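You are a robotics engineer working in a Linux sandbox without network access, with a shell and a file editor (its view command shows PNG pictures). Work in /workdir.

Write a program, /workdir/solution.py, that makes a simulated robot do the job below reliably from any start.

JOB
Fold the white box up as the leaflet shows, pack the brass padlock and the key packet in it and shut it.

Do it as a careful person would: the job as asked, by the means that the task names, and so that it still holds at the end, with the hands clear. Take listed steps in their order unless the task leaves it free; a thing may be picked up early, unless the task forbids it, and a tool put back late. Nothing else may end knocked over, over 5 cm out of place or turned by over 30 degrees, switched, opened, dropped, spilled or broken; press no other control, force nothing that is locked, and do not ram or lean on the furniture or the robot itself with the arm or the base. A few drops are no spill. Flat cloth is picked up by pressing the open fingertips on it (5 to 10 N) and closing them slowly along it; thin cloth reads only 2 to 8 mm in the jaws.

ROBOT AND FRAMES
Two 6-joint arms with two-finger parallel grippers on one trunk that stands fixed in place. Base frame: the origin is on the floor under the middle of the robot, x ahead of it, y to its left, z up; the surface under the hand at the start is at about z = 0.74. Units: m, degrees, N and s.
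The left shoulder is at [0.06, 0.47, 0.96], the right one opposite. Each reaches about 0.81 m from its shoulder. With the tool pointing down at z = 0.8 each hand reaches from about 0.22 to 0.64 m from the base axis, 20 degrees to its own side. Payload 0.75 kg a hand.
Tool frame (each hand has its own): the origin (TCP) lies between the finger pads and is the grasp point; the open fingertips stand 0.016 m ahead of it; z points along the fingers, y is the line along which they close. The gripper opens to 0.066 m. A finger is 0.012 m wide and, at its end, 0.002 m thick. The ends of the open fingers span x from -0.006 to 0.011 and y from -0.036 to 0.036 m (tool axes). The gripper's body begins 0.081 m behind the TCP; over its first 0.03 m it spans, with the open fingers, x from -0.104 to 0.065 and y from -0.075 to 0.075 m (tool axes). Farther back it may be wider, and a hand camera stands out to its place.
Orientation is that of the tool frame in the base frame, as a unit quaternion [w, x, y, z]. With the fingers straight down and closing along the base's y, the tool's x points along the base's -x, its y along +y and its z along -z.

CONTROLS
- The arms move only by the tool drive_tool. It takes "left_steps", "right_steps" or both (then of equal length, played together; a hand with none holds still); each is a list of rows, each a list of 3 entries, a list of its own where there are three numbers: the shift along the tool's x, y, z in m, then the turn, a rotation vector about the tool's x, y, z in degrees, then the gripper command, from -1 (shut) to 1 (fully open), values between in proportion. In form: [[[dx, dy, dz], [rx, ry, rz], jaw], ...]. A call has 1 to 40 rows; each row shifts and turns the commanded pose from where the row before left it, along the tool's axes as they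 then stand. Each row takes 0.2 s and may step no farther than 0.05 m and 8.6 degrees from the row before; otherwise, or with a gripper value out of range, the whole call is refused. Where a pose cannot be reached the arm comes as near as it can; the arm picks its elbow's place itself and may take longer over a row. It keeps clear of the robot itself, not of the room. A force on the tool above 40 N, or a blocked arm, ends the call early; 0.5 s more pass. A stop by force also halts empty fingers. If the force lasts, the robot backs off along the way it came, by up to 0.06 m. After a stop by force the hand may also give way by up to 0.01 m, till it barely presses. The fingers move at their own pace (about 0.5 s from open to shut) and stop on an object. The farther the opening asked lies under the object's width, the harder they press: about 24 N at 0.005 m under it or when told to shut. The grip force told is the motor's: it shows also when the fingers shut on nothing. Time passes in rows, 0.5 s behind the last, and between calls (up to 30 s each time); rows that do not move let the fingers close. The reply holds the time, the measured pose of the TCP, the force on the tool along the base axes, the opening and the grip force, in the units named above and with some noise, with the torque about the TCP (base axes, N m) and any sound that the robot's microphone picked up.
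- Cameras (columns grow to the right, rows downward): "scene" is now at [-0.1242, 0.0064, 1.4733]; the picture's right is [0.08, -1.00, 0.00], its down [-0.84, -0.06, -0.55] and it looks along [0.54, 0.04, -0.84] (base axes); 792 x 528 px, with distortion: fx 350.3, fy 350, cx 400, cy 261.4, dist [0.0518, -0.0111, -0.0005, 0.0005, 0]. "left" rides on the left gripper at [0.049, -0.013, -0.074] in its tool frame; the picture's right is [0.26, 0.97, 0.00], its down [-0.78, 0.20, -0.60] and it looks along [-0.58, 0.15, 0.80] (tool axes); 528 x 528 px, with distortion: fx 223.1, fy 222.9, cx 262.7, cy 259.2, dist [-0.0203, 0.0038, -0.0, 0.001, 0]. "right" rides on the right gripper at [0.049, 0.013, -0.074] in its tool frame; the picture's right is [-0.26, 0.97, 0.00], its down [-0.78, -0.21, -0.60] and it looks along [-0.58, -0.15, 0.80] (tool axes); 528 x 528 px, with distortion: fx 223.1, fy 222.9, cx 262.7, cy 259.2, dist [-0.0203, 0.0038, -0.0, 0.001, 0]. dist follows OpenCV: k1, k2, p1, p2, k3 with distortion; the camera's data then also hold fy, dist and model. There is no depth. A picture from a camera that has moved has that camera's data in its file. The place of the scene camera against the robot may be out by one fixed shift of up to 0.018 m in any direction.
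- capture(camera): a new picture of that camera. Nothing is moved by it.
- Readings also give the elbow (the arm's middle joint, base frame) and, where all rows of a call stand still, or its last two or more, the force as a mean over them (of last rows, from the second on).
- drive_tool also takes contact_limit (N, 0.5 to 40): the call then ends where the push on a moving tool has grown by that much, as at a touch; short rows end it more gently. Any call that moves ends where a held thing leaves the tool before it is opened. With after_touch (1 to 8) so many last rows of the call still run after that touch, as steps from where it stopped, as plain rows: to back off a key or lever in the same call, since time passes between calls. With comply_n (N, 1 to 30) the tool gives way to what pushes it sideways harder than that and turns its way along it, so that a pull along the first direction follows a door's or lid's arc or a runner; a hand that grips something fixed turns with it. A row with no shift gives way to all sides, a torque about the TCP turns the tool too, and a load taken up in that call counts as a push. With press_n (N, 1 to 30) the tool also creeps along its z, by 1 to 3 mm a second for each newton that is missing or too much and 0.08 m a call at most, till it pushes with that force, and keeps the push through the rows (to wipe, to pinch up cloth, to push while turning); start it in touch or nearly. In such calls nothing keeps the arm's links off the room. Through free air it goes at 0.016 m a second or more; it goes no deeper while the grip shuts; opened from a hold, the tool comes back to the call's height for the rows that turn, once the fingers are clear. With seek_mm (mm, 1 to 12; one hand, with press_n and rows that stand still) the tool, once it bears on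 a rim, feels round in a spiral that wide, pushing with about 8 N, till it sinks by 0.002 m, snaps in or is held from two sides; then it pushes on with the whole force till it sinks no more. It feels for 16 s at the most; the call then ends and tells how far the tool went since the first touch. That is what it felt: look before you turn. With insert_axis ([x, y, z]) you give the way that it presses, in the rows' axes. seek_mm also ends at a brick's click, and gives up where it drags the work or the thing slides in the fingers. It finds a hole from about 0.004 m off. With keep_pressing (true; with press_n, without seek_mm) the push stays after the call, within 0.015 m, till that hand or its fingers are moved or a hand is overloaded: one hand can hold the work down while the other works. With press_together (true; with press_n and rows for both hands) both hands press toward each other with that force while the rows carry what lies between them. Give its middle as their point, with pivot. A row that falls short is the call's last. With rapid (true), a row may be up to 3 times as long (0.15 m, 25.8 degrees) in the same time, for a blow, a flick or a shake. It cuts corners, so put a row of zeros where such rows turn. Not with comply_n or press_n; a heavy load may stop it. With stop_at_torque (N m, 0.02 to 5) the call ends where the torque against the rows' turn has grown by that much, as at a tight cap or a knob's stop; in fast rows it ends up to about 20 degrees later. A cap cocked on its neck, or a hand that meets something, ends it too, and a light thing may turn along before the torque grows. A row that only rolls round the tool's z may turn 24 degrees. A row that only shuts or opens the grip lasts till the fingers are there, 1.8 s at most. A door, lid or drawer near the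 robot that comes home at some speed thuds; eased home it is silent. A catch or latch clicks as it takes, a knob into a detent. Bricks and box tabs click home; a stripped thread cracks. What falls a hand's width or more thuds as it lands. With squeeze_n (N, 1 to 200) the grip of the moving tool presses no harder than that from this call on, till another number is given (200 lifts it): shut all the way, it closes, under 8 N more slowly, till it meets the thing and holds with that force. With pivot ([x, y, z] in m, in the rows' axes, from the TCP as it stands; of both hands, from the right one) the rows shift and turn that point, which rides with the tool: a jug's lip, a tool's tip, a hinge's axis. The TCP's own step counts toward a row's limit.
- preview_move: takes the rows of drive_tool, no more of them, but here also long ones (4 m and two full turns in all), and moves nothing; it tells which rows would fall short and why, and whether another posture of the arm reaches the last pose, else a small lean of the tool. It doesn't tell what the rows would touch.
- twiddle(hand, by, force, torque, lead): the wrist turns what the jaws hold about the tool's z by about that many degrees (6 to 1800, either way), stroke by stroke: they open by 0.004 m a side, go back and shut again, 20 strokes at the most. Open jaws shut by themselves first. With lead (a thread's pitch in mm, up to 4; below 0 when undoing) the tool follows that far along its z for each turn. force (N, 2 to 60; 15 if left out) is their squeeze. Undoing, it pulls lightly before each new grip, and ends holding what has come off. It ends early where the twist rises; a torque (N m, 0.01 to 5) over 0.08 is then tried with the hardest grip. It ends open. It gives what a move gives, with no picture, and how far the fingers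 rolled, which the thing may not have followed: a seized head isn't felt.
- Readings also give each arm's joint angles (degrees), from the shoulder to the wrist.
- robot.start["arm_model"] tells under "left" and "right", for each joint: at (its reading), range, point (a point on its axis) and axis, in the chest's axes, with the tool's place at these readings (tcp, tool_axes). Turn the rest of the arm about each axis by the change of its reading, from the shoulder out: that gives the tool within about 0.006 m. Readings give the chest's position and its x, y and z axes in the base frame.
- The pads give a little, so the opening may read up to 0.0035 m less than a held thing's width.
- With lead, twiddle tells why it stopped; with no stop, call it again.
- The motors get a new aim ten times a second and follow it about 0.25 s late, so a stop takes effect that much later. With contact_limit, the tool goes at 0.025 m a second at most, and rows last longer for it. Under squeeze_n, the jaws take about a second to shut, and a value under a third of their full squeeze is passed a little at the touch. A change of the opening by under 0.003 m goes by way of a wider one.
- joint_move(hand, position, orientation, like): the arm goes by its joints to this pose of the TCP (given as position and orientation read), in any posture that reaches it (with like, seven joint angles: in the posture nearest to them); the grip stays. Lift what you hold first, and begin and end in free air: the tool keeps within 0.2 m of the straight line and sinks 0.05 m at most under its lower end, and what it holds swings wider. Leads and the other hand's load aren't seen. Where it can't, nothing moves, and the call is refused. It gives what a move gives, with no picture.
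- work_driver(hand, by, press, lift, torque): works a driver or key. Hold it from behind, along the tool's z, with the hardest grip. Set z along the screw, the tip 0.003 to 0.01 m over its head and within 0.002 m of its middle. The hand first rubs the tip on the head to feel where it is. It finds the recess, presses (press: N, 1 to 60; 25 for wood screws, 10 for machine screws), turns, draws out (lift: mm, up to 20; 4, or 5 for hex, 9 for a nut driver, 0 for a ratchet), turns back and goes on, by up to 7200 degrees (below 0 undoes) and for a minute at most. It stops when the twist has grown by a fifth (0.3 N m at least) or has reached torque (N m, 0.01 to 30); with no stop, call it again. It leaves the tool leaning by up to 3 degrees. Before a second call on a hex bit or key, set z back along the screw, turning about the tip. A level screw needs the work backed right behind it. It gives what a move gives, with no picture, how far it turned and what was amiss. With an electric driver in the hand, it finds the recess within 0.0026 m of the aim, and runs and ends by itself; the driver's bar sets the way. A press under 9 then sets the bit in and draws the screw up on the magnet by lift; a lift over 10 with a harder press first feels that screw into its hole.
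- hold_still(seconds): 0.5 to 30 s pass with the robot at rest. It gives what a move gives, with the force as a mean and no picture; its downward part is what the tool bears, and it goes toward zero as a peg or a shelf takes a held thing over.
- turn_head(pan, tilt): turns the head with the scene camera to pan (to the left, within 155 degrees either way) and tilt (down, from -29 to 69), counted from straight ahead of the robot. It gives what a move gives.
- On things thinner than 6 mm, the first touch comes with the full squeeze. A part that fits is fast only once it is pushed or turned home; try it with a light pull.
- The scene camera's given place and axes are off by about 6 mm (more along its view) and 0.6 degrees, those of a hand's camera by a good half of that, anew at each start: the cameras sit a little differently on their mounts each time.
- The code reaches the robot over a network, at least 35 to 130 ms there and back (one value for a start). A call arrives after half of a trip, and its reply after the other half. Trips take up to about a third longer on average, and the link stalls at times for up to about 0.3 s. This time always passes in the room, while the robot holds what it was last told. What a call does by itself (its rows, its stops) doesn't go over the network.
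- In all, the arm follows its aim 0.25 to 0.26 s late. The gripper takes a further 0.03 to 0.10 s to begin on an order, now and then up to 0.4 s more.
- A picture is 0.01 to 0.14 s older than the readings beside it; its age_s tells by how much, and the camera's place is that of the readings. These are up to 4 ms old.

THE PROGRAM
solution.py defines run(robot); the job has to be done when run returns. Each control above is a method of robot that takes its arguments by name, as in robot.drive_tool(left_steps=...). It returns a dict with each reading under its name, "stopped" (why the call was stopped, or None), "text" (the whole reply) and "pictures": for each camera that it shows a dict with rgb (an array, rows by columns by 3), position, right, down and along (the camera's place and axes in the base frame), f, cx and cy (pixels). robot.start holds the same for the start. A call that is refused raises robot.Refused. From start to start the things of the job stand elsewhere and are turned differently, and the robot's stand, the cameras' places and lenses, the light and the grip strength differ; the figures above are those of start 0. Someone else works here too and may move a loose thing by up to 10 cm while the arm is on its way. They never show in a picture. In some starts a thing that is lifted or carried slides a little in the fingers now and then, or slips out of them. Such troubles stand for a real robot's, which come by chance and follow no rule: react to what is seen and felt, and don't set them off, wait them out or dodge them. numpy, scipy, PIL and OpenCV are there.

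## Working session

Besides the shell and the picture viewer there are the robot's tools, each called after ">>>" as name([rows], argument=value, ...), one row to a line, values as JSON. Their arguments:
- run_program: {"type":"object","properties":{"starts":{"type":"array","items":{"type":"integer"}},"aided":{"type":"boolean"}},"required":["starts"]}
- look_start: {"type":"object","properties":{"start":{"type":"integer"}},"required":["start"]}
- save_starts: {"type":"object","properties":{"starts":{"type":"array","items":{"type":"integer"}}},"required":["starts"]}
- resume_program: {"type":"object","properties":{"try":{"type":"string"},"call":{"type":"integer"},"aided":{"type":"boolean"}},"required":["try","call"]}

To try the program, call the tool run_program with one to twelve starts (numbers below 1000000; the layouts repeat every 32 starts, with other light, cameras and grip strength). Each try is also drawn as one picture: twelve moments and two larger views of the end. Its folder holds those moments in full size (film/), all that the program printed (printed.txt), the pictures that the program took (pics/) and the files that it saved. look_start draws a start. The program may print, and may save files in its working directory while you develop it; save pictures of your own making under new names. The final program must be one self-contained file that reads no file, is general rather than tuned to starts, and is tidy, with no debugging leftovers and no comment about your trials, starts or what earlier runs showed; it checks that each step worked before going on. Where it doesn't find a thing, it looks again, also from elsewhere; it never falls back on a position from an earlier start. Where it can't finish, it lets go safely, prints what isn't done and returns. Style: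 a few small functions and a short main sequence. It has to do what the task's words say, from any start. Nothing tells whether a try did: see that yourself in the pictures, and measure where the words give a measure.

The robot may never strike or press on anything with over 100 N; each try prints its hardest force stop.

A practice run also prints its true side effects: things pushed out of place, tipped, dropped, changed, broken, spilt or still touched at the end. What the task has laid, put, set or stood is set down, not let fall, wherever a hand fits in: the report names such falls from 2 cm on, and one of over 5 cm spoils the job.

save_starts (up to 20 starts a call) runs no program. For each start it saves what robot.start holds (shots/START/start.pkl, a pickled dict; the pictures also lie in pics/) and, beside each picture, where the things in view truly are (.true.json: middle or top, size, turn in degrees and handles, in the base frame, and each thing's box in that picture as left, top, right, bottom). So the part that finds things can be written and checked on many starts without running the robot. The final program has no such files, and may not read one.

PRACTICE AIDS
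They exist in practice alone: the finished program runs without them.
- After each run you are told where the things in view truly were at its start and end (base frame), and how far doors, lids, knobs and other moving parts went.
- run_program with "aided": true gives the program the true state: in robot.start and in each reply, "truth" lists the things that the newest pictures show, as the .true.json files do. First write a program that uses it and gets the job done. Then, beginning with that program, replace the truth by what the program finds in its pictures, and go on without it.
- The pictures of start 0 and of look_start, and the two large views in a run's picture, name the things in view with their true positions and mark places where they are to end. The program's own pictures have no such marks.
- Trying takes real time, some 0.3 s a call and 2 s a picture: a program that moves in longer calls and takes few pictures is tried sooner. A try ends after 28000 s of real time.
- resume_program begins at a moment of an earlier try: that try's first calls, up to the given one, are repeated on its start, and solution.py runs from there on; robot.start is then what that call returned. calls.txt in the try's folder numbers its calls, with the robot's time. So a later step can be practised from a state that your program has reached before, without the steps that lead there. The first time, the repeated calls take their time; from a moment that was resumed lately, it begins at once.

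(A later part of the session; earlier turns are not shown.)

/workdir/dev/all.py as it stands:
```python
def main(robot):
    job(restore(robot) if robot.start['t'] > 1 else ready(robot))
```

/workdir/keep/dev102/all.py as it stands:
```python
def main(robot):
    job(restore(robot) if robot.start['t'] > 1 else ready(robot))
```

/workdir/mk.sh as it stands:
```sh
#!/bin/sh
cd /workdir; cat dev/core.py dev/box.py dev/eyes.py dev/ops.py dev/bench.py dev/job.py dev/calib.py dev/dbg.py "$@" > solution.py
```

```bash
cd /workdir && ./mk.sh dev/all.py && (TAG=e OMP_NUM_THREADS=1 timeout 500 python3 dev/mock.py 0 3 25 2>&1 | tail -8 | cut -c1-200); cat dev/build.py; python3 dev/build.py && wc solution.py && sed -n 1,330p solution.py
```

```text
 0 ok t671  
 3 ok t714  
25 ok t680  
import re,sys
src=''.join(open(f'/workdir/dev/{n}.py').read() for n in 'head core box eyes ops bench job final'.split())
src=re.sub(r'\n\ndef job\(bench\):.*?(?=\n\ndef run)','',src,flags=re.S)
out,depth=[],None
for l in src.split('\n'):
    ind=len(l)-len(l.lstrip())
    if depth is not None and (not l.strip() or ind<=depth): depth=None
    if l.endswith('#dbg'): continue
    if l.endswith('#dbgif'): depth=ind; continue
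    out.append(l[4:] if depth is not None else l)
open(sys.argv[1] if len(sys.argv)>1 else '/workdir/solution.py','w').write('\n'.join(out))
 1583 10772 80411 solution.py
"""Fold the white box, pack the padlock and the key packet in it, and shut it.

The flat blank serves to find out how far the arms' readings and the cameras are out. A model of its panels is then fitted
to the pictures after every fold, and a fold that has sprung back is made again.
"""
import contextlib
import copy
import itertools

import cv2
import numpy as np
from scipy.ndimage import gaussian_filter, map_coordinates, maximum_filter1d
from scipy.optimize import least_squares
from scipy.spatial.distance import cdist
from scipy.spatial.transform import Rotation

X, Y, Z = np.eye(3)
MM = 0.001
TABLE = 0.74
OPEN = 0.066


class Trouble(Exception):
    pass


class Slipped(Trouble):
    """A move ended because the jaws lost what they had between them."""


# ---------------------------------------------------------------- geometry

def unit(v):
    return np.asarray(v, float) / np.linalg.norm(v)


def spin(vector):
    """Rotation matrix of a rotation vector in degrees."""
    return cv2.Rodrigues(np.radians(np.asarray(vector, float)))[0]


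def rot(axis, degrees):
    return spin(np.asarray(axis, float) * degrees)


def turn_between(A, B):
    return Rotation.from_matrix(A.T @ B).as_rotvec(degrees=True)


def frame(z, y):
    """Tool axes with the fingers along z, closing along y."""
    z = unit(z)
    y = unit(y - z * np.dot(y, z))
    return np.column_stack([np.cross(y, z), y, z])


def sind(a):
    return np.sin(np.radians(a))


def cosd(a):
    return np.cos(np.radians(a))


def heading(a):
    return np.array([cosd(a), sind(a)])


def atand(y, x):
    return np.degrees(np.arctan2(y, x))


# ---------------------------------------------------------------- the arms

SHOULDER = {'left': np.array([0.06, 0.47, 0.96]), 'right': np.array([0.06, -0.47, 0.96])}
JOINT_SIGN = {'left': np.array([-1, 1, 1, -1, 1, -1]), 'right': np.ones(6)}
UPPER, BEND, FORE, HAND = 0.3059, 11.15, 0.3, 0.2
LOWEST, HIGHEST = np.array([-170, -100, 5, -140, 12, -170]), np.array([170, 70, 170, 140, 124, 170])
GAIN = np.array([1.3, 5.2, 4.2, 1.0, 1.4, 0.6])     # N m per degree of lag
FLIP = np.array([[0., 0, 1], [0, 1, 0], [-1, 0, 0]])


def links(name, q):
    """Joint axes, a point on each, and the tool's pose."""
    A = rot(Z, q[0])
    elbow = SHOULDER[name] + A @ rot(Y, q[1] + BEND) @ Z * UPPER
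    F = A @ rot(Y, q[1] + q[2] - 90)
    G = F @ rot(X, q[3])
    R = G @ rot(Y, q[4]) @ rot(X, q[5]) @ FLIP
    wrist = elbow + F[:, 0] * FORE
    axes = np.array([Z, A[:, 1], A[:, 1], F[:, 0], G[:, 1], R[:, 2]])
    return axes, np.array([SHOULDER[name], SHOULDER[name], elbow, wrist, wrist, wrist]), wrist + R[:, 2] * HAND, R


def fk(name, q):
    return links(name, q)[2:]


def ik(name, p, R):
    w = p - R[:, 2] * HAND - SHOULDER[name]
    d = np.linalg.norm(w)
    if not 0.1 < d < UPPER + FORE - 0.001:
        return None
    azimuth, rise = atand(w[1], w[0]), atand(w[2], np.hypot(w[0], w[1]))
    a = np.degrees(np.arccos((UPPER ** 2 + d * d - FORE ** 2) / (2 * UPPER * d)))
    b = np.degrees(np.arccos((FORE ** 2 + d * d - UPPER ** 2) / (2 * FORE * d)))
    M = (rot(Z, azimuth) @ rot(Y, b - rise)).T @ R @ FLIP.T
    return np.array([azimuth, 90 - rise - a - BEND, a + b + BEND, atand(M[1, 0], -M[2, 0]),
                     np.degrees(np.arccos(np.clip(M[0, 0], -1, 1))), atand(M[0, 1], M[0, 2])])


def jaw_command(gap):
    return float(np.clip(gap / (OPEN / 2) - 1, -1, 1))


def fingertip(R, gap, finger):
    """The lowest corner of a fingertip (finger -1 or 1; 0 is midway), in tool axes."""
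    return np.array([3.85 * MM - 5 * MM * np.clip(R[2, 0] / 0.08, -1, 1), finger * gap / 2, 16.3 * MM])


class Pose:
    """Where a fingertip is, how the tool stands, the jaw's gap, how much farther it is told to shut, and the push."""

    def __init__(self, tip, R, gap=0.0, finger=0, bite=0.0, push=(0, 0, 0)):
        self.tip, self.R, self.gap, self.finger = np.array(tip, float), R, gap, finger
        self.bite, self.push = bite, np.array(push, float)

    def but(self, **changes):
        return Pose(**{**vars(self), **changes})

    def shifted(self, by, **changes):
        return self.but(tip=self.tip + by, **changes)

    def tcp(self):
        return self.tip - self.R @ fingertip(self.R, self.gap, self.finger)

    def about(self, finger):
        """The same pose, told by another finger."""
        return self.but(tip=self.tcp() + self.R @ fingertip(self.R, self.gap, finger), finger=finger)

    def toward(self, other, t):
        mix = {k: getattr(self, k) * (1 - t) + getattr(other, k) * t for k in ('tip', 'gap', 'bite', 'push')}
        return self.but(R=self.R @ spin(turn_between(self.R, other.R) * t), **mix)


# Balls (x, y, z, radius in tool axes) that cover the hand's body and, the last two, the roots of its fingers.
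BALLS = np.array([[0, 55, -98, 22], [0, -55, -98, 22], [0, 0, -105, 36], [-78, 0, -98, 28], [44, 0, -88, 25],
                  [0, 0, -150, 40], [0, 0, -200, 40], [0, 0, -45, 26], [0, 0, -45, 26]]) * MM
SPREAD = np.outer([0] * 7 + [0.5, -0.5], Y)


def balls(*poses):
    return np.vstack([np.c_[pose.tcp() + (BALLS[:, :3] + SPREAD * pose.gap) @ pose.R.T, BALLS[:, 3]] for pose in poses])


def apart(one, other):
    """The least room between two sets of balls."""
    return (cdist(one[:, :3], other[:, :3]) - one[:, 3:] - other[:, 3]).min()


def strain(arm, poses, rims=None, others=None):
    """How near these poses come to the arm's limits, the table, the robot's plate, given points and the other hand's poses.

    Under 1 is within bounds."""
    joints = [ik(arm.name, pose.tcp(), pose.R) for pose in poses]
    if any(q is None for q in joints):
        return 9
    q, hand = np.array(joints), balls(*poses)
    centres, radii = hand[:, :3], hand[:, 3]
    aimed = centres + np.repeat([pose.push for pose in poses], len(BALLS), 0) * 1.5 * MM
    reach = max(np.linalg.norm(pose.tcp() - pose.R[:, 2] * HAND - SHOULDER[arm.name]) for pose in poses)
    parts = [(reach - 0.47) / 0.11, 1 - np.minimum(q - LOWEST, HIGHEST - q).min() / 25, np.ptp(q, axis=0).max() / 200,
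             1 - ((centres[:, 2] - radii).min() - TABLE - 0.005) / 0.03,
             1 - (np.maximum(aimed[:, 0] - 0.175, aimed[:, 2] - 0.845) - radii).min() / 0.04]
    parts += [1 - np.abs(q - failed).max(1).min() / 60 for failed in arm.unreached]
    body = hand[np.arange(len(hand)) % len(BALLS) < len(BALLS) - 2]
    for points in (arm.leaflet, rims):
        if points is not None:
            parts.append(1 - (cdist(body[:, :3], points) - body[:, 3:]).min() / 0.04)
    if others:
        parts.append(1 - (apart(hand, balls(*others)) - 0.01) / 0.05)
    return max(parts)


class Arm:
    def __init__(self, robot, name):
        self.robot, self.name, self.outward = robot, name, Y * np.sign(SHOULDER[name][1])
        self.errors = np.zeros(15)      # joint offsets, tool turn, tool shift and base shift that the readings lack
        self.clicks, self.leaflet, self.unreached = 0, None, []
        self.read(robot.start)
        (p, R), picture = self.read_pose, robot.start['pictures'][name]
        self.mount = R.T @ (picture['position'] - p), R.T @ np.column_stack([picture[k] for k in ('right', 'down', 'along')])
        self.pose = Pose(Z, np.eye(3), min(self.opening, OPEN))
        self.take_measured()

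    def true(self, q, errors=None):
        e = self.errors if errors is None else errors
        p, R = fk(self.name, q + e[:6])
        R = R @ spin(e[6:9])
        return p + (R @ e[9:12] + e[12:]) * MM, R

    def camera(self, q, errors=None):
        p, R = self.true(q, errors)
        return p + R @ self.mount[0], R @ self.mount[1]

    def joints(self, pose):
        e = self.errors
        q = ik(self.name, pose.tcp() - (pose.R @ e[9:12] + e[12:]) * MM, pose.R @ spin(e[6:9]).T)
        if q is None:
            raise Trouble(f'a pose is out of the {self.name} arm\'s reach')
        return q - e[:6]

    def read(self, reply):
        name = self.name
        self.read_pose = np.array(reply[name + '_position']), Rotation.from_quat(np.roll(reply[name + '_orientation'], -1)).as_matrix()
        q = np.delete(reply[name + '_joint angles'], 2) * JOINT_SIGN[name]
        finer = ik(name, *self.read_pose)
        self.read_q = finer if finer is not None and np.abs(finer - q).max() < 1 else q
        self.opening, self.grip = reply[name + '_opening'], reply[name + '_finger_force']
        self.force = np.array(reply[name + '_contact_force'])
        self.clicks += reply.get('text', '').count('click')

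    def measured(self):
        p, R = self.true(self.read_q)
        return self.pose.but(tip=p + R @ fingertip(R, self.opening, self.pose.finger), R=R, gap=self.opening)

    def take_measured(self):
        """Go on from where the arm has stopped."""
        self.aim, self.q, self.sense, self.load, self.adrift = self.read_pose, self.read_q, np.zeros(6), np.zeros(3), True
        self.pose = self.measured().but(push=(0, 0, 0), gap=self.pose.gap)

    def row(self, q, pose):
        """A row that brings the joints to q, allowing for their sag, their friction and the push."""
        self.sense = np.clip(self.sense + 8 * (q - self.q), -1, 1)
        axes, points, p, R = links(self.name, q)
        tip = p + R @ fingertip(R, pose.gap, pose.finger)
        lever = np.linalg.norm(((points[3] + tip) / 2 - points[0])[:2]) - 0.345
        sag = np.array([0, -0.87 - 2.9 * lever, -0.3, 0, 0, 0])
        play = np.array([0.1, 0.67 + lever, 0.35, 0.2, 0.35, 0.3])
        aim = fk(self.name, q + sag + play * self.sense + np.cross(axes, tip - points) @ (pose.push + self.load) / GAIN)
        row = [(self.aim[1].T @ (aim[0] - self.aim[0])).tolist(), turn_between(self.aim[1], aim[1]).tolist(), jaw_command(pose.gap - pose.bite)]
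        self.aim, self.q, self.pose = aim, q, pose
        return row

    def line(self, poses, step=0.02, turn=5):
        """Rows that take the fingertip straight from pose to pose."""
        rows = []
        for goal in poses:
            start = self.pose.about(goal.finger)
            n = max(np.linalg.norm(goal.tip - start.tip) / step, np.linalg.norm(turn_between(start.R, goal.R)) / turn,
                    np.linalg.norm(goal.push - start.push) / 6, abs(goal.gap - start.gap) * abs(goal.finger) / 0.012, 1)
            n = int(np.ceil(n - 0.01))
            for pose in (start.toward(goal, (i + 1) / n) for i in range(n)):
                rows.append(self.row(self.joints(pose), pose))
        return rows

    def swing(self, goal):
        """Rows that go by the joints, through free air."""
        q0, q1 = self.q, self.joints(goal)
        for n in itertools.count(1):
            way = [q0 + (q1 - q0) * i / n for i in range(n + 1)]
            tools = [fk(self.name, q) for q in way]
            if all(np.linalg.norm(a[0] - b[0]) < 0.09 and np.linalg.norm(turn_between(a[1], b[1])) < 16
                   for a, b in zip(tools, tools[1:])):
                return [self.row(q, goal) for q in way[1:]]

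    def home(self, goal):
        """A joint move, which also fixes where the commanded pose is."""
        q = self.joints(goal)
        p, R = fk(self.name, q)
        try:
            self.read(self.robot.joint_move(hand=self.name, position=p.tolist(), orientation=np.roll(Rotation.from_matrix(R).as_quat(), 1).tolist(),
                                            like=np.insert(q * JOINT_SIGN[self.name], 2, 0).tolist()))
        except self.robot.Refused as why:
            raise Trouble(f'a joint move was refused: {why}')
        self.take_measured()
        self.aim, self.adrift = (p, R), False

    def stiffen(self, share=0.7, most=14):
        """Push harder by a share of the force that keeps the fingertip from its place."""
        axes, points, p, R = links(self.name, self.q)
        levers = np.cross(axes, self.pose.tip - points)
        self.load = self.load + share * np.linalg.solve(levers.T @ (levers / np.degrees(GAIN)[:, None]), self.pose.tip - self.measured().tip)
        self.load *= most / max(most, np.linalg.norm(self.load))

    def plain(self, steps, gap):
        """Rows of plain shifts, which need no knowledge of where the commanded pose is."""
        return [[(self.aim[1].T @ step).tolist(), [0, 0, 0], jaw_command(gap)] for step in steps]

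    def back_off(self):
        """Rows that let go and take the hand up and away, from wherever it has stopped."""
        p = self.read_pose[0]
        steps = [Z * 0.02] * int(np.clip((TABLE + 0.17 - p[2]) / 0.02, 0, 8)) + [self.outward * 0.025] * (3 if p @ self.outward < 0.15 else 0)
        return self.plain([Z * 0, Z * 0] + steps, max(self.pose.gap, self.opening + 0.02 * (self.grip > 2)))

    def go(self, *poses, step=0.02, turn=5, **options):
        return drive({self: self.line(poses, step, turn)}, **options)


def drive(plans, **options):
    """Play the rows of one or both arms."""
    n = max(map(len, plans.values()))
    plans = {arm: rows + [[[0, 0, 0], [0, 0, 0], rows[-1][2]]] * (n - len(rows)) for arm, rows in plans.items()}
    first = next(iter(plans))
    for i in range(0, n, 40):
        steps = {arm.name + '_steps': rows[i:i + 40] for arm, rows in plans.items()}
        rapid = any(np.linalg.norm(r[0]) > 0.049 or np.linalg.norm(r[1]) > 8.5 for rows in steps.values() for r in rows)
        try:
            reply = first.robot.drive_tool(**steps, **options, **({'rapid': True} if rapid else {}))
        except first.robot.Refused as why:
            reply = {**first.robot.hold_still(seconds=0.5), 'stopped': why}
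        for arm in plans:
            arm.read(reply)
        if reply['stopped'] or 'out of reach' in reply['text']:
            for arm in (first, first.other):
                arm.unreached += [arm.q] * (f'{arm.name} hand out of reach' in reply['text'])
                arm.read(reply)
                arm.take_measured()
            why = str(reply['stopped'] or 'out of reach')
            raise (Slipped if 'left the tool' in why else Trouble)('the arms were stopped: ' + why)


# ---------------------------------------------------------------- the box

CARD = 3 * MM


def mirrored(half):
    return half + [(-x, y) for x, y in reversed(half)]
```

>>> run_program(starts=[136,137,138,139,140,141,142,143])

```text
start 136: the program ran to its end; ended at 764 s after 426 calls; force stops 0; side effects: none; picture: runs/105_start136/film.png
truly, at the start (base frame, m): white box middle [0.342, 0.023, 0.741], turned -151.0 degrees; brass padlock middle [0.309, 0.299, 0.748], turned 152.0 degrees; white box inside top [0.343, 0.021, 0.743], turned -151.0 degrees; key packet middle [0.438, 0.278, 0.748], turned -91.0 degrees; white box back wall middle [0.391, -0.063, 0.741], turned to -0.0 degrees (shut 90.0, open 0.0); white box right back ear middle [0.292, -0.118, 0.741], turned to 0.0 degrees (shut 90.0, open 0.0); white box right side middle [0.244, -0.033, 0.741], turned to -0.0 degrees (shut 90.0, open 0.0); white box lid middle [0.436, -0.144, 0.741], turned to 0.0 degrees (shut 90.0, open 0.0); white box left back ear middle [0.489, -0.007, 0.741], turned to 0.0 degrees (shut 90.0, open 0.0); white box left side middle [0.441, 0.078, 0.741], turned to -0.0 degrees (shut 90.0, open 0.0); white box right lid wing middle [0.349, -0.197, 0.741], turned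 to 0.0 degrees (shut 90.0, open 0.0); white box front wall middle [0.294, 0.108, 0.741], turned to -0.0 degrees (shut 90.0, open 0.0); white box right front ear middle [0.196, 0.052, 0.741], turned to -0.0 degrees (shut 90.0, open 0.0); white box left lid wing middle [0.527, -0.097, 0.741], turned to 0.0 degrees (shut 90.0, open 0.0); white box wall top middle [0.28, 0.134, 0.741], turned to -0.0 degrees (shut 90.0, open 0.0); white box left front ear middle [0.393, 0.163, 0.741], turned to -0.0 degrees (shut 90.0, open 0.0)
truly, at the end (base frame, m): lever key middle [0.315, 0.627, 0.781], turned -90.0 degrees; lock cover middle [0.413, 0.763, 0.747], turned -93.0 degrees; deadbolt middle [0.314, 0.793, 0.749], turned -86.0 degrees; white box wall top middle [0.395, 0.101, 0.794], turned to 93.1 degrees (shut 90.0, open 0.0); white box front wall middle [0.395, 0.105, 0.768], turned to 89.5 degrees (shut 90.0, open 0.0); white box inner wall middle [0.395, 0.098, 0.768], turned to 86.2 degrees (shut 90.0, open 0.0)
truly, parts that move: white box back wall turns from 90 (shut) to 0 (open) degrees: -0 at the start, -0.7 to 90.6 on the way, 87.7 at the end; white box right back ear turns from 90 (shut) to 0 (open) degrees: 0 at the start, -63.7 to 164.8 on the way, 89.5 at the end; white box right side turns from 90 (shut) to 0 (open) degrees: -0 at the start, -0 to 157.1 on the way, 90 at the end; white box lid turns from 90 (shut) to 0 (open) degrees: 0 at the start, -0.5 to 93.6 on the way, 93.6 at the end; white box left back ear turns from 90 (shut) to 0 (open) degrees: 0 at the start, -68.1 to 161.4 on the way, 89.5 at the end; white box left side turns from 90 (shut) to 0 (open) degrees: -0 at the start, -0 to 157.7 on the way, 90.2 at the end; white box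 right lid wing turns from 90 (shut) to 0 (open) degrees: 0 at the start, 0 to 160.7 on the way, 93.2 at the end; white box front wall turns from 90 (shut) to 0 (open) degrees: -0 at the start, -0.1 to 90.5 on the way, 89.5 at the end

start 137: the program ran to its end; ended at 762 s after 427 calls; force stops 0; side effects: none; picture: runs/105_start137/film.png
truly, at the start (base frame, m): white box middle [0.353, -0.215, 0.741], turned 170.0 degrees; brass padlock middle [0.381, 0.167, 0.748], turned -126.0 degrees; white box inside top [0.353, -0.216, 0.743], turned 170.0 degrees; key packet middle [0.548, 0.09, 0.748], turned 110.0 degrees; white box front wall middle [0.37, -0.118, 0.741], turned to -0.0 degrees (shut 90.0, open 0.0); white box right front ear middle [0.259, -0.099, 0.741], turned to -0.0 degrees (shut 90.0, open 0.0); white box wall top middle [0.376, -0.089, 0.741], turned to -0.0 degrees (shut 90.0, open 0.0); white box right side middle [0.242, -0.195, 0.741], turned to -0.0 degrees (shut 90.0, open 0.0); white box inner wall middle [0.381, -0.06, 0.741], turned to -0.0 degrees (shut 90.0, open 0.0); white box left front ear middle [0.482, -0.138, 0.741], turned to -0.0 degrees (shut 90.0, open 0.0); white box back wall middle [0.337, -0.312, 0.741], turned to -0.0 degrees (shut 90.0, open 0.0); white box right back ear middle [0.225, -0.291, 0.741], turned to 0.0 degrees (shut 90.0, open 0.0); white box left side middle [0.465, -0.234, 0.741], turned to -0.0 degrees (shut 90.0, open 0.0); white box left back ear middle [0.448, -0.33, 0.741], turned to 0.0 degrees (shut 90.0, open 0.0); white box lid middle [0.32, -0.403, 0.741], turned to -0.0 degrees (shut 90.0, open 0.0); white box right lid wing middle [0.219, -0.389, 0.741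], turned to 0.0 degrees (shut 90.0, open 0.0)
truly, at the end (base frame, m): lever key middle [0.316, 0.477, 0.781], turned -90.0 degrees; cover screw middle [0.313, 0.533, 0.765], turned 90.0 degrees; lock cover middle [0.413, 0.613, 0.747], turned -93.0 degrees; deadbolt middle [0.314, 0.643, 0.749], turned -86.0 degrees; keyhole curtain middle [0.376, 0.722, 0.749], turned -65.0 degrees; yellow screwdriver middle [0.513, 0.648, 0.755], turned -88.0 degrees; white box wall top middle [0.383, 0.108, 0.794], turned to 93.8 degrees (shut 90.0, open 0.0); lock case middle [0.353, 0.848, 0.76], turned -90.0 degrees; white box front wall middle [0.383, 0.111, 0.768], turned to 89.5 degrees (shut 90.0, open 0.0)
truly, parts that move: white box front wall turns from 90 (shut) to 0 (open) degrees: -0 at the start, -0.1 to 90.5 on the way, 89.5 at the end; white box right front ear turns from 90 (shut) to 0 (open) degrees: -0 at the start, -66 to 159 on the way, 89.6 at the end; white box wall top turns from 90 (shut) to 0 (open) degrees: -0 at the start, -0 to 94.1 on the way, 93.8 at the end; white box right side turns from 90 (shut) to 0 (open) degrees: -0 at the start, -0 to 157.1 on the way, 90.1 at the end; white box inner wall turns from 90 (shut) to 0 (open) degrees: -0 at the start, -0 to 109.4 on the way, 85.4 at the end; white box left front ear turns from 90 (shut) to 0 (open) degrees: -0 at the start, -30.3 to 161.5 on the way, 89.6 at the end; white box back wall turns from 90 (shut) to 0 (open) degrees: -0 at the start, -0.9 to 90.5 on the way, 87.7 at the end; white box right back ear turns from 90 (shut) to 0 (open) degrees: 0 at the start, -63.1 to 160.5 on the way, 89.5 at the end

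start 138: the program ran to its end; ended at 870 s after 482 calls; force stops 0; side effects: none; picture: runs/105_start138/film.png
truly, at the start (base frame, m): white box middle [0.364, -0.126, 0.741], turned -17.0 degrees; brass padlock middle [0.559, 0.128, 0.748], turned -108.0 degrees; white box inside top [0.364, -0.125, 0.743], turned -17.0 degrees; key packet middle [0.355, 0.209, 0.748], turned 56.0 degrees; white box lid flap middle [0.445, 0.141, 0.741], turned to 0.0 degrees (shut 90.0, open 0.0); white box left side middle [0.255, -0.094, 0.741], turned to -0.0 degrees (shut 90.0, open 0.0); white box left lid wing middle [0.323, 0.089, 0.741], turned to 0.0 degrees (shut 90.0, open 0.0); white box back wall middle [0.392, -0.032, 0.741], turned to -0.0 degrees (shut 90.0, open 0.0); white box lid middle [0.419, 0.057, 0.741], turned to 0.0 degrees (shut 90.0, open 0.0); white box front wall middle [0.335, -0.22, 0.741], turned to -0.0 degrees (shut 90.0, open 0.0); white box left back ear middle [0.284, 0.0, 0.741], turned to 0.0 degrees (shut 90.0, open 0.0); white box left front ear middle [0.227, -0.187, 0.741], turned to -0.0 degrees (shut 90.0, open 0.0); white box wall top middle [0.326, -0.249, 0.741], turned to -0.0 degrees (shut 90.0, open 0.0); white box right side middle [0.472, -0.159, 0.741], turned to -0.0 degrees (shut 90.0, open 0.0); white box inner wall middle [0.318, -0.277, 0.741], turned to -0.0 degrees (shut 90.0, open 0.0); white box right back ear middle [0.5, -0.066, 0.741], turned to 0.0 degrees (shut 90.0, open 0.0)
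truly, at the end (base frame, m): lever key middle [0.316, 0.527, 0.781], turned -90.0 degrees; lock cover middle [0.413, 0.663, 0.747], turned -93.0 degrees; deadbolt middle [0.314, 0.693, 0.749], turned -86.0 degrees; keyhole curtain middle [0.376, 0.772, 0.749], turned -65.0 degrees; yellow screwdriver middle [0.513, 0.698, 0.755], turned -88.0 degrees; white box wall top middle [0.384, -0.107, 0.794], turned to 94.2 degrees (shut 90.0, open 0.0); white box front wall middle [0.384, -0.11, 0.768], turned to 89.5 degrees (shut 90.0, open 0.0)
truly, parts that move: white box lid flap turns from 90 (shut) to 0 (open) degrees: 0 at the start, 0 to 114.7 on the way, 87.1 at the end; white box left side turns from 90 (shut) to 0 (open) degrees: -0 at the start, -0 to 156.7 on the way, 90.1 at the end; white box left lid wing turns from 90 (shut) to 0 (open) degrees: 0 at the start, 0 to 159.1 on the way, 92.6 at the end; white box back wall turns from 90 (shut) to 0 (open) degrees: -0 at the start, -0.1 to 90.5 on the way, 87.6 at the end; white box lid turns from 90 (shut) to 0 (open) degrees: 0 at the start, -0.4 to 92.6 on the way, 92.6 at the end; white box front wall turns from 90 (shut) to 0 (open) degrees: -0 at the start, -0.1 to 90.5 on the way, 89.5 at the end; white box left back ear turns from 90 (shut) to 0 (open) degrees: 0 at the start, -64.6 to 159.7 on the way, 89.5 at the end; white box left front ear turns from 90 (shut) to 0 (open) degrees: -0 at the start, -63 to 160 on the way, 89.6 at the end

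start 139: the program ran to its end; ended at 18 s after 16 calls; force stops 0; side effects: none; picture: runs/105_start139/film.png
truly, at the start (base frame, m): white box middle [0.397, -0.213, 0.741], turned 168.0 degrees; brass padlock middle [0.373, 0.113, 0.748], turned 64.0 degrees; white box inside top [0.396, -0.214, 0.743], turned 168.0 degrees; key packet middle [0.581, 0.035, 0.748], turned 41.0 degrees; white box inner wall middle [0.429, -0.058, 0.741], turned to -0.0 degrees (shut 90.0, open 0.0); white box right front ear middle [0.306, -0.094, 0.741], turned to -0.0 degrees (shut 90.0, open 0.0); white box wall top middle [0.423, -0.087, 0.741], turned to -0.0 degrees (shut 90.0, open 0.0); white box back wall middle [0.377, -0.309, 0.741], turned to -0.0 degrees (shut 90.0, open 0.0); white box front wall middle [0.417, -0.116, 0.741], turned to -0.0 degrees (shut 90.0, open 0.0); white box left back ear middle [0.487, -0.331, 0.741], turned to 0.0 degrees (shut 90.0, open 0.0); white box lid middle [0.357, -0.4, 0.741], turned to -0.0 degrees (shut 90.0, open 0.0); white box left side middle [0.508, -0.236, 0.741], turned to -0.0 degrees (shut 90.0, open 0.0); white box left lid wing middle [0.456, -0.424, 0.741], turned to 0.0 degrees (shut 90.0, open 0.0); white box right back ear middle [0.266, -0.285, 0.741], turned to 0.0 degrees (shut 90.0, open 0.0); white box right side middle [0.286, -0.189, 0.741], turned to -0.0 degrees (shut 90.0, open 0.0); white box right lid wing middle [0.257, -0.382, 0.741], turned to 0.0 degrees (shut 90.0, open 0.0)
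truly, at the end (base frame, m): white box middle [0.397, -0.213, 0.741], turned 168.0 degrees; brass padlock middle [0.373, 0.113, 0.748], turned 64.0 degrees; white box inside top [0.396, -0.214, 0.743], turned 168.0 degrees; key packet middle [0.581, 0.035, 0.748], turned 41.0 degrees; lever key middle [0.366, 0.477, 0.781], turned -90.0 degrees; white box lid flap middle [0.339, -0.486, 0.741], turned to 0.0 degrees (shut 90.0, open 0.0); white box lid middle [0.357, -0.4, 0.741], turned to -0.0 degrees (shut 90.0, open 0.0); white box right lid wing middle [0.257, -0.382, 0.741], turned to 0.0 degrees (shut 90.0, open 0.0); white box left lid wing middle [0.456, -0.424, 0.741], turned to 0.0 degrees (shut 90.0, open 0.0); white box back wall middle [0.377, -0.309, 0.741], turned to -0.0 degrees (shut 90.0, open 0.0); deadbolt middle [0.364, 0.643, 0.749], turned -86.0 degrees; white box right back ear middle [0.266, -0.285, 0.741], turned to 0.0 degrees (shut 90.0, open 0.0); lock cover middle [0.463, 0.613, 0.747], turned -93.0 degrees; white box left back ear middle [0.487, -0.331, 0.741], turned to 0.0 degrees (shut 90.0, open 0.0); keyhole curtain middle [0.426, 0.722, 0.749], turned -65.0 degrees; white box right side middle [0.286, -0.189, 0.741], turned to -0.0 degrees (shut 90.0, open 0.0)
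truly, parts that move: white box inner wall turns from 90 (shut) to 0 (open) degrees: -0 at the start, -0 to -0 on the way, -0 at the end; white box right front ear turns from 90 (shut) to 0 (open) degrees: -0 at the start, -0 to -0 on the way, -0 at the end; white box wall top turns from 90 (shut) to 0 (open) degrees: -0 at the start, -0 to -0 on the way, -0 at the end; white box back wall turns from 90 (shut) to 0 (open) degrees: -0 at the start, -0 to -0 on the way, -0 at the end; white box front wall turns from 90 (shut) to 0 (open) degrees: -0 at the start, -0 to -0 on the way, -0 at the end; white box left back ear turns from 90 (shut) to 0 (open) degrees: 0 at the start, 0 to 0 on the way, 0 at the end; white box lid turns from 90 (shut) to 0 (open) degrees: -0 at the start, -0 to -0 on the way, -0 at the end; white box left side turns from 90 (shut) to 0 (open) degrees: -0 at the start, -0 to -0 on the way, -0 at the end
Stopped because the flat blank is not to be seen. Not done: find the blank, lay the padlock and the packet aside, fold the tray, fold the lid, pack the padlock and the packet, shut the lid.

start 140: the program ran to its end; ended at 739 s after 382 calls; force stops 0; side effects: none; picture: runs/105_start140/film.png
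truly, at the start (base frame, m): white box middle [0.375, -0.117, 0.741], turned -167.0 degrees; brass padlock middle [0.319, 0.121, 0.748], turned 57.0 degrees; white box inside top [0.376, -0.118, 0.743], turned -167.0 degrees; key packet middle [0.486, 0.171, 0.748], turned 111.0 degrees; white box right side middle [0.265, -0.141, 0.741], turned to -0.0 degrees (shut 90.0, open 0.0); white box back wall middle [0.397, -0.213, 0.741], turned to -0.0 degrees (shut 90.0, open 0.0); white box right back ear middle [0.286, -0.237, 0.741], turned to 0.0 degrees (shut 90.0, open 0.0); white box front wall middle [0.354, -0.021, 0.741], turned to -0.0 degrees (shut 90.0, open 0.0); white box right front ear middle [0.244, -0.046, 0.741], turned to -0.0 degrees (shut 90.0, open 0.0); white box wall top middle [0.347, 0.008, 0.741], turned to -0.0 degrees (shut 90.0, open 0.0); white box left side middle [0.486, -0.092, 0.741], turned to -0.0 degrees (shut 90.0, open 0.0); white box inner wall middle [0.341, 0.037, 0.741], turned to -0.0 degrees (shut 90.0, open 0.0); white box lid middle [0.417, -0.304, 0.741], turned to -0.0 degrees (shut 90.0, open 0.0); white box left back ear middle [0.507, -0.187, 0.741], turned to 0.0 degrees (shut 90.0, open 0.0); white box right lid wing middle [0.318, -0.329, 0.741], turned to 0.0 degrees (shut 90.0, open 0.0); white box left front ear middle [0.464, 0.003, 0.741], turned to -0.0 degrees (shut 90.0, open 0.0)
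truly, at the end (base frame, m): lever key middle [0.316, 0.527, 0.781], turned -90.0 degrees; lock cover middle [0.413, 0.663, 0.747], turned -93.0 degrees; deadbolt middle [0.314, 0.693, 0.749], turned -86.0 degrees; keyhole curtain middle [0.376, 0.772, 0.749], turned -65.0 degrees; yellow screwdriver middle [0.513, 0.698, 0.755], turned -88.0 degrees; white box wall top middle [0.395, 0.105, 0.795], turned to 89.3 degrees (shut 90.0, open 0.0); white box front wall middle [0.396, 0.108, 0.768], turned to 89.5 degrees (shut 90.0, open 0.0); stock carton middle [0.7, 0.46, 0.785], turned -95.0 degrees; white box inner wall middle [0.395, 0.101, 0.768], turned to 89.9 degrees (shut 90.0, open 0.0)
truly, parts that move: white box right side turns from 90 (shut) to 0 (open) degrees: -0 at the start, -0 to 156.6 on the way, 90.8 at the end; white box back wall turns from 90 (shut) to 0 (open) degrees: -0 at the start, -0.5 to 90.6 on the way, 87.7 at the end; white box right back ear turns from 90 (shut) to 0 (open) degrees: 0 at the start, -62.4 to 163.6 on the way, 89.5 at the end; white box front wall turns from 90 (shut) to 0 (open) degrees: -0 at the start, -0.1 to 90.5 on the way, 89.5 at the end; white box right front ear turns from 90 (shut) to 0 (open) degrees: -0 at the start, -64.4 to 159.3 on the way, 89.6 at the end; white box wall top turns from 90 (shut) to 0 (open) degrees: -0 at the start, -0 to 89.3 on the way, 89.3 at the end; white box left side turns from 90 (shut) to 0 (open) degrees: -0 at the start, -0 to 156.3 on the way, 91.1 at the end; white box inner wall turns from 90 (shut) to 0 (open) degrees: -0 at the start, -0 to 109.3 on the way, 89.9 at the end

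start 141: the program ran to its end; ended at 730 s after 382 calls; force stops 0; side effects: none; picture: runs/105_start141/film.png
truly, at the start (base frame, m): white box middle [0.446, -0.094, 0.741], turned -162.0 degrees; brass padlock middle [0.49, 0.254, 0.748], turned 92.0 degrees; white box inside top [0.447, -0.095, 0.743], turned -162.0 degrees; key packet middle [0.52, 0.178, 0.748], turned -105.0 degrees; white box right side middle [0.338, -0.128, 0.741], turned to 0.0 degrees (shut 90.0, open 0.0); white box right back ear middle [0.369, -0.221, 0.741], turned to 0.0 degrees (shut 90.0, open 0.0); white box right front ear middle [0.309, -0.036, 0.741], turned to -0.0 degrees (shut 90.0, open 0.0); white box inner wall middle [0.398, 0.056, 0.741], turned to -0.0 degrees (shut 90.0, open 0.0); white box back wall middle [0.476, -0.187, 0.741], turned to -0.0 degrees (shut 90.0, open 0.0); white box wall top middle [0.407, 0.028, 0.741], turned to -0.0 degrees (shut 90.0, open 0.0); white box front wall middle [0.416, 0.0, 0.741], turned to -0.0 degrees (shut 90.0, open 0.0); white box right lid wing middle [0.409, -0.31, 0.741], turned to 0.0 degrees (shut 90.0, open 0.0); white box left front ear middle [0.524, 0.034, 0.741], turned to -0.0 degrees (shut 90.0, open 0.0); white box lid middle [0.505, -0.276, 0.741], turned to 0.0 degrees (shut 90.0, open 0.0); white box left side middle [0.554, -0.059, 0.741], turned to -0.0 degrees (shut 90.0, open 0.0); white box left back ear middle [0.584, -0.152, 0.741], turned to 0.0 degrees (shut 90.0, open 0.0)
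truly, at the end (base frame, m): lever key middle [0.416, 0.577, 0.781], turned -90.0 degrees; deadbolt middle [0.414, 0.743, 0.749], turned -86.0 degrees; lock cover middle [0.513, 0.713, 0.747], turned -93.0 degrees; white box wall top middle [0.387, 0.108, 0.794], turned to 94.3 degrees (shut 90.0, open 0.0); white box front wall middle [0.387, 0.112, 0.768], turned to 89.5 degrees (shut 90.0, open 0.0); white box inner wall middle [0.387, 0.105, 0.768], turned to 85.0 degrees (shut 90.0, open 0.0)
truly, parts that move: white box right side turns from 90 (shut) to 0 (open) degrees: 0 at the start, 0 to 153.9 on the way, 90.2 at the end; white box right back ear turns from 90 (shut) to 0 (open) degrees: 0 at the start, -51.2 to 160.7 on the way, 89.5 at the end; white box right front ear turns from 90 (shut) to 0 (open) degrees: -0 at the start, -55.8 to 159.4 on the way, 89.6 at the end; white box inner wall turns from 90 (shut) to 0 (open) degrees: -0 at the start, -0.5 to 109.4 on the way, 85 at the end; white box back wall turns from 90 (shut) to 0 (open) degrees: -0 at the start, -0.8 to 90.5 on the way, 87.7 at the end; white box wall top turns from 90 (shut) to 0 (open) degrees: -0 at the start, -0.6 to 94.6 on the way, 94.3 at the end; white box front wall turns from 90 (shut) to 0 (open) degrees: -0 at the start, -0.1 to 90.1 on the way, 89.5 at the end; white box right lid wing turns from 90 (shut) to 0 (open) degrees: 0 at the start, 0 to 159.6 on the way, 92.8 at the end

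start 142: the program ran to its end; ended at 738 s after 398 calls; force stops 0; side effects: none; picture: runs/105_start142/film.png
truly, at the start (base frame, m): white box middle [0.384, -0.144, 0.741], turned -174.0 degrees; brass padlock middle [0.534, 0.1, 0.748], turned -127.0 degrees; white box inside top [0.384, -0.145, 0.743], turned -174.0 degrees; key packet middle [0.63, 0.192, 0.748], turned 154.0 degrees; keyhole curtain middle [0.426, 0.772, 0.749], turned -65.0 degrees; deadbolt middle [0.364, 0.693, 0.749], turned -86.0 degrees; lock case middle [0.403, 0.898, 0.76], turned -90.0 degrees; lock cover middle [0.463, 0.663, 0.747], turned -93.0 degrees; yellow screwdriver middle [0.563, 0.698, 0.755], turned -88.0 degrees; cover screw middle [0.363, 0.583, 0.765], turned 90.0 degrees; cover screw middle [0.363, 0.557, 0.765], turned 90.0 degrees; white box back wall middle [0.395, -0.241, 0.741], turned to -0.0 degrees (shut 90.0, open 0.0); lever key middle [0.365, 0.527, 0.781], turned -90.0 degrees; white box right back ear middle [0.283, -0.253, 0.741], turned to 0.0 degrees (shut 90.0, open 0.0); white box right side middle [0.272, -0.156, 0.741], turned to 0.0 degrees (shut 90.0, open 0.0); white box lid middle [0.406, -0.334, 0.741], turned to -0.0 degrees (shut 90.0, open 0.0)
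truly, at the end (base frame, m): lever key middle [0.365, 0.527, 0.781], turned -90.0 degrees; deadbolt middle [0.364, 0.693, 0.749], turned -86.0 degrees; lock cover middle [0.463, 0.663, 0.747], turned -93.0 degrees; keyhole curtain middle [0.426, 0.772, 0.749], turned -65.0 degrees; yellow screwdriver middle [0.563, 0.698, 0.755], turned -88.0 degrees; white box wall top middle [0.387, 0.105, 0.794], turned to 93.4 degrees (shut 90.0, open 0.0); white box front wall middle [0.387, 0.109, 0.768], turned to 89.5 degrees (shut 90.0, open 0.0); white box inner wall middle [0.387, 0.102, 0.768], turned to 85.8 degrees (shut 90.0, open 0.0)
truly, parts that move: white box back wall turns from 90 (shut) to 0 (open) degrees: -0 at the start, -0.6 to 90.5 on the way, 87.7 at the end; white box right back ear turns from 90 (shut) to 0 (open) degrees: 0 at the start, -62.5 to 160.6 on the way, 89.5 at the end; white box right side turns from 90 (shut) to 0 (open) degrees: 0 at the start, 0 to 156.7 on the way, 90.3 at the end; white box lid turns from 90 (shut) to 0 (open) degrees: -0 at the start, -0.5 to 93.8 on the way, 93.8 at the end; white box right lid wing turns from 90 (shut) to 0 (open) degrees: 0 at the start, 0 to 161.2 on the way, 94.2 at the end; white box left back ear turns from 90 (shut) to 0 (open) degrees: 0 at the start, -40.7 to 161.3 on the way, 89.5 at the end; white box left side turns from 90 (shut) to 0 (open) degrees: -0 at the start, -0 to 151.4 on the way, 90.2 at the end; white box lid flap turns from 90 (shut) to 0 (open) degrees: 0 at the start, 0 to 114.9 on the way, 86 at the end

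start 143: the program ran to its end; ended at 709 s after 389 calls; force stops 0; side effects: none; picture: runs/105_start143/film.png
truly, at the start (base frame, m): white box middle [0.327, -0.049, 0.741], turned -172.0 degrees; brass padlock middle [0.3, 0.333, 0.748], turned 161.0 degrees; white box inside top [0.328, -0.051, 0.743], turned -172.0 degrees; key packet middle [0.367, 0.225, 0.748], turned 26.0 degrees; lever key middle [0.316, 0.627, 0.781], turned -90.0 degrees; white box front wall middle [0.313, 0.048, 0.741], turned to -0.0 degrees (shut 90.0, open 0.0); white box right side middle [0.216, -0.065, 0.741], turned to -0.0 degrees (shut 90.0, open 0.0); white box right front ear middle [0.202, 0.031, 0.741], turned to -0.0 degrees (shut 90.0, open 0.0); white box wall top middle [0.309, 0.078, 0.741], turned to -0.0 degrees (shut 90.0, open 0.0); white box back wall middle [0.342, -0.146, 0.741], turned to -0.0 degrees (shut 90.0, open 0.0); white box inner wall middle [0.305, 0.107, 0.741], turned to -0.0 degrees (shut 90.0, open 0.0); white box right back ear middle [0.23, -0.162, 0.741], turned to 0.0 degrees (shut 90.0, open 0.0); white box left side middle [0.439, -0.033, 0.741], turned to -0.0 degrees (shut 90.0, open 0.0); white box left front ear middle [0.425, 0.064, 0.741], turned to -0.0 degrees (shut 90.0, open 0.0); white box left back ear middle [0.453, -0.129, 0.741], turned to 0.0 degrees (shut 90.0, open 0.0); white box lid middle [0.355, -0.238, 0.741], turned to -0.0 degrees (shut 90.0, open 0.0)
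truly, at the end (base frame, m): lever key middle [0.316, 0.627, 0.781], turned -90.0 degrees; lock cover middle [0.413, 0.763, 0.747], turned -93.0 degrees; deadbolt middle [0.314, 0.793, 0.749], turned -86.0 degrees; white box wall top middle [0.388, 0.103, 0.794], turned to 93.4 degrees (shut 90.0, open 0.0); white box front wall middle [0.388, 0.107, 0.768], turned to 89.5 degrees (shut 90.0, open 0.0); white box inner wall middle [0.388, 0.1, 0.768], turned to 85.9 degrees (shut 90.0, open 0.0)
truly, parts that move: white box front wall turns from 90 (shut) to 0 (open) degrees: -0 at the start, -0.1 to 90.5 on the way, 89.5 at the end; white box right side turns from 90 (shut) to 0 (open) degrees: -0 at the start, -0 to 156.8 on the way, 90.3 at the end; white box right front ear turns from 90 (shut) to 0 (open) degrees: -0 at the start, -65.1 to 162.2 on the way, 89.6 at the end; white box wall top turns from 90 (shut) to 0 (open) degrees: -0 at the start, -0 to 94.4 on the way, 93.4 at the end; white box back wall turns from 90 (shut) to 0 (open) degrees: -0 at the start, -0.6 to 90.5 on the way, 87.7 at the end; white box inner wall turns from 90 (shut) to 0 (open) degrees: -0 at the start, -0 to 109.7 on the way, 85.9 at the end; white box right back ear turns from 90 (shut) to 0 (open) degrees: 0 at the start, -63.2 to 161.6 on the way, 89.5 at the end; white box left side turns from 90 (shut) to 0 (open) degrees: -0 at the start, -0 to 151.6 on the way, 90.3 at the end
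```

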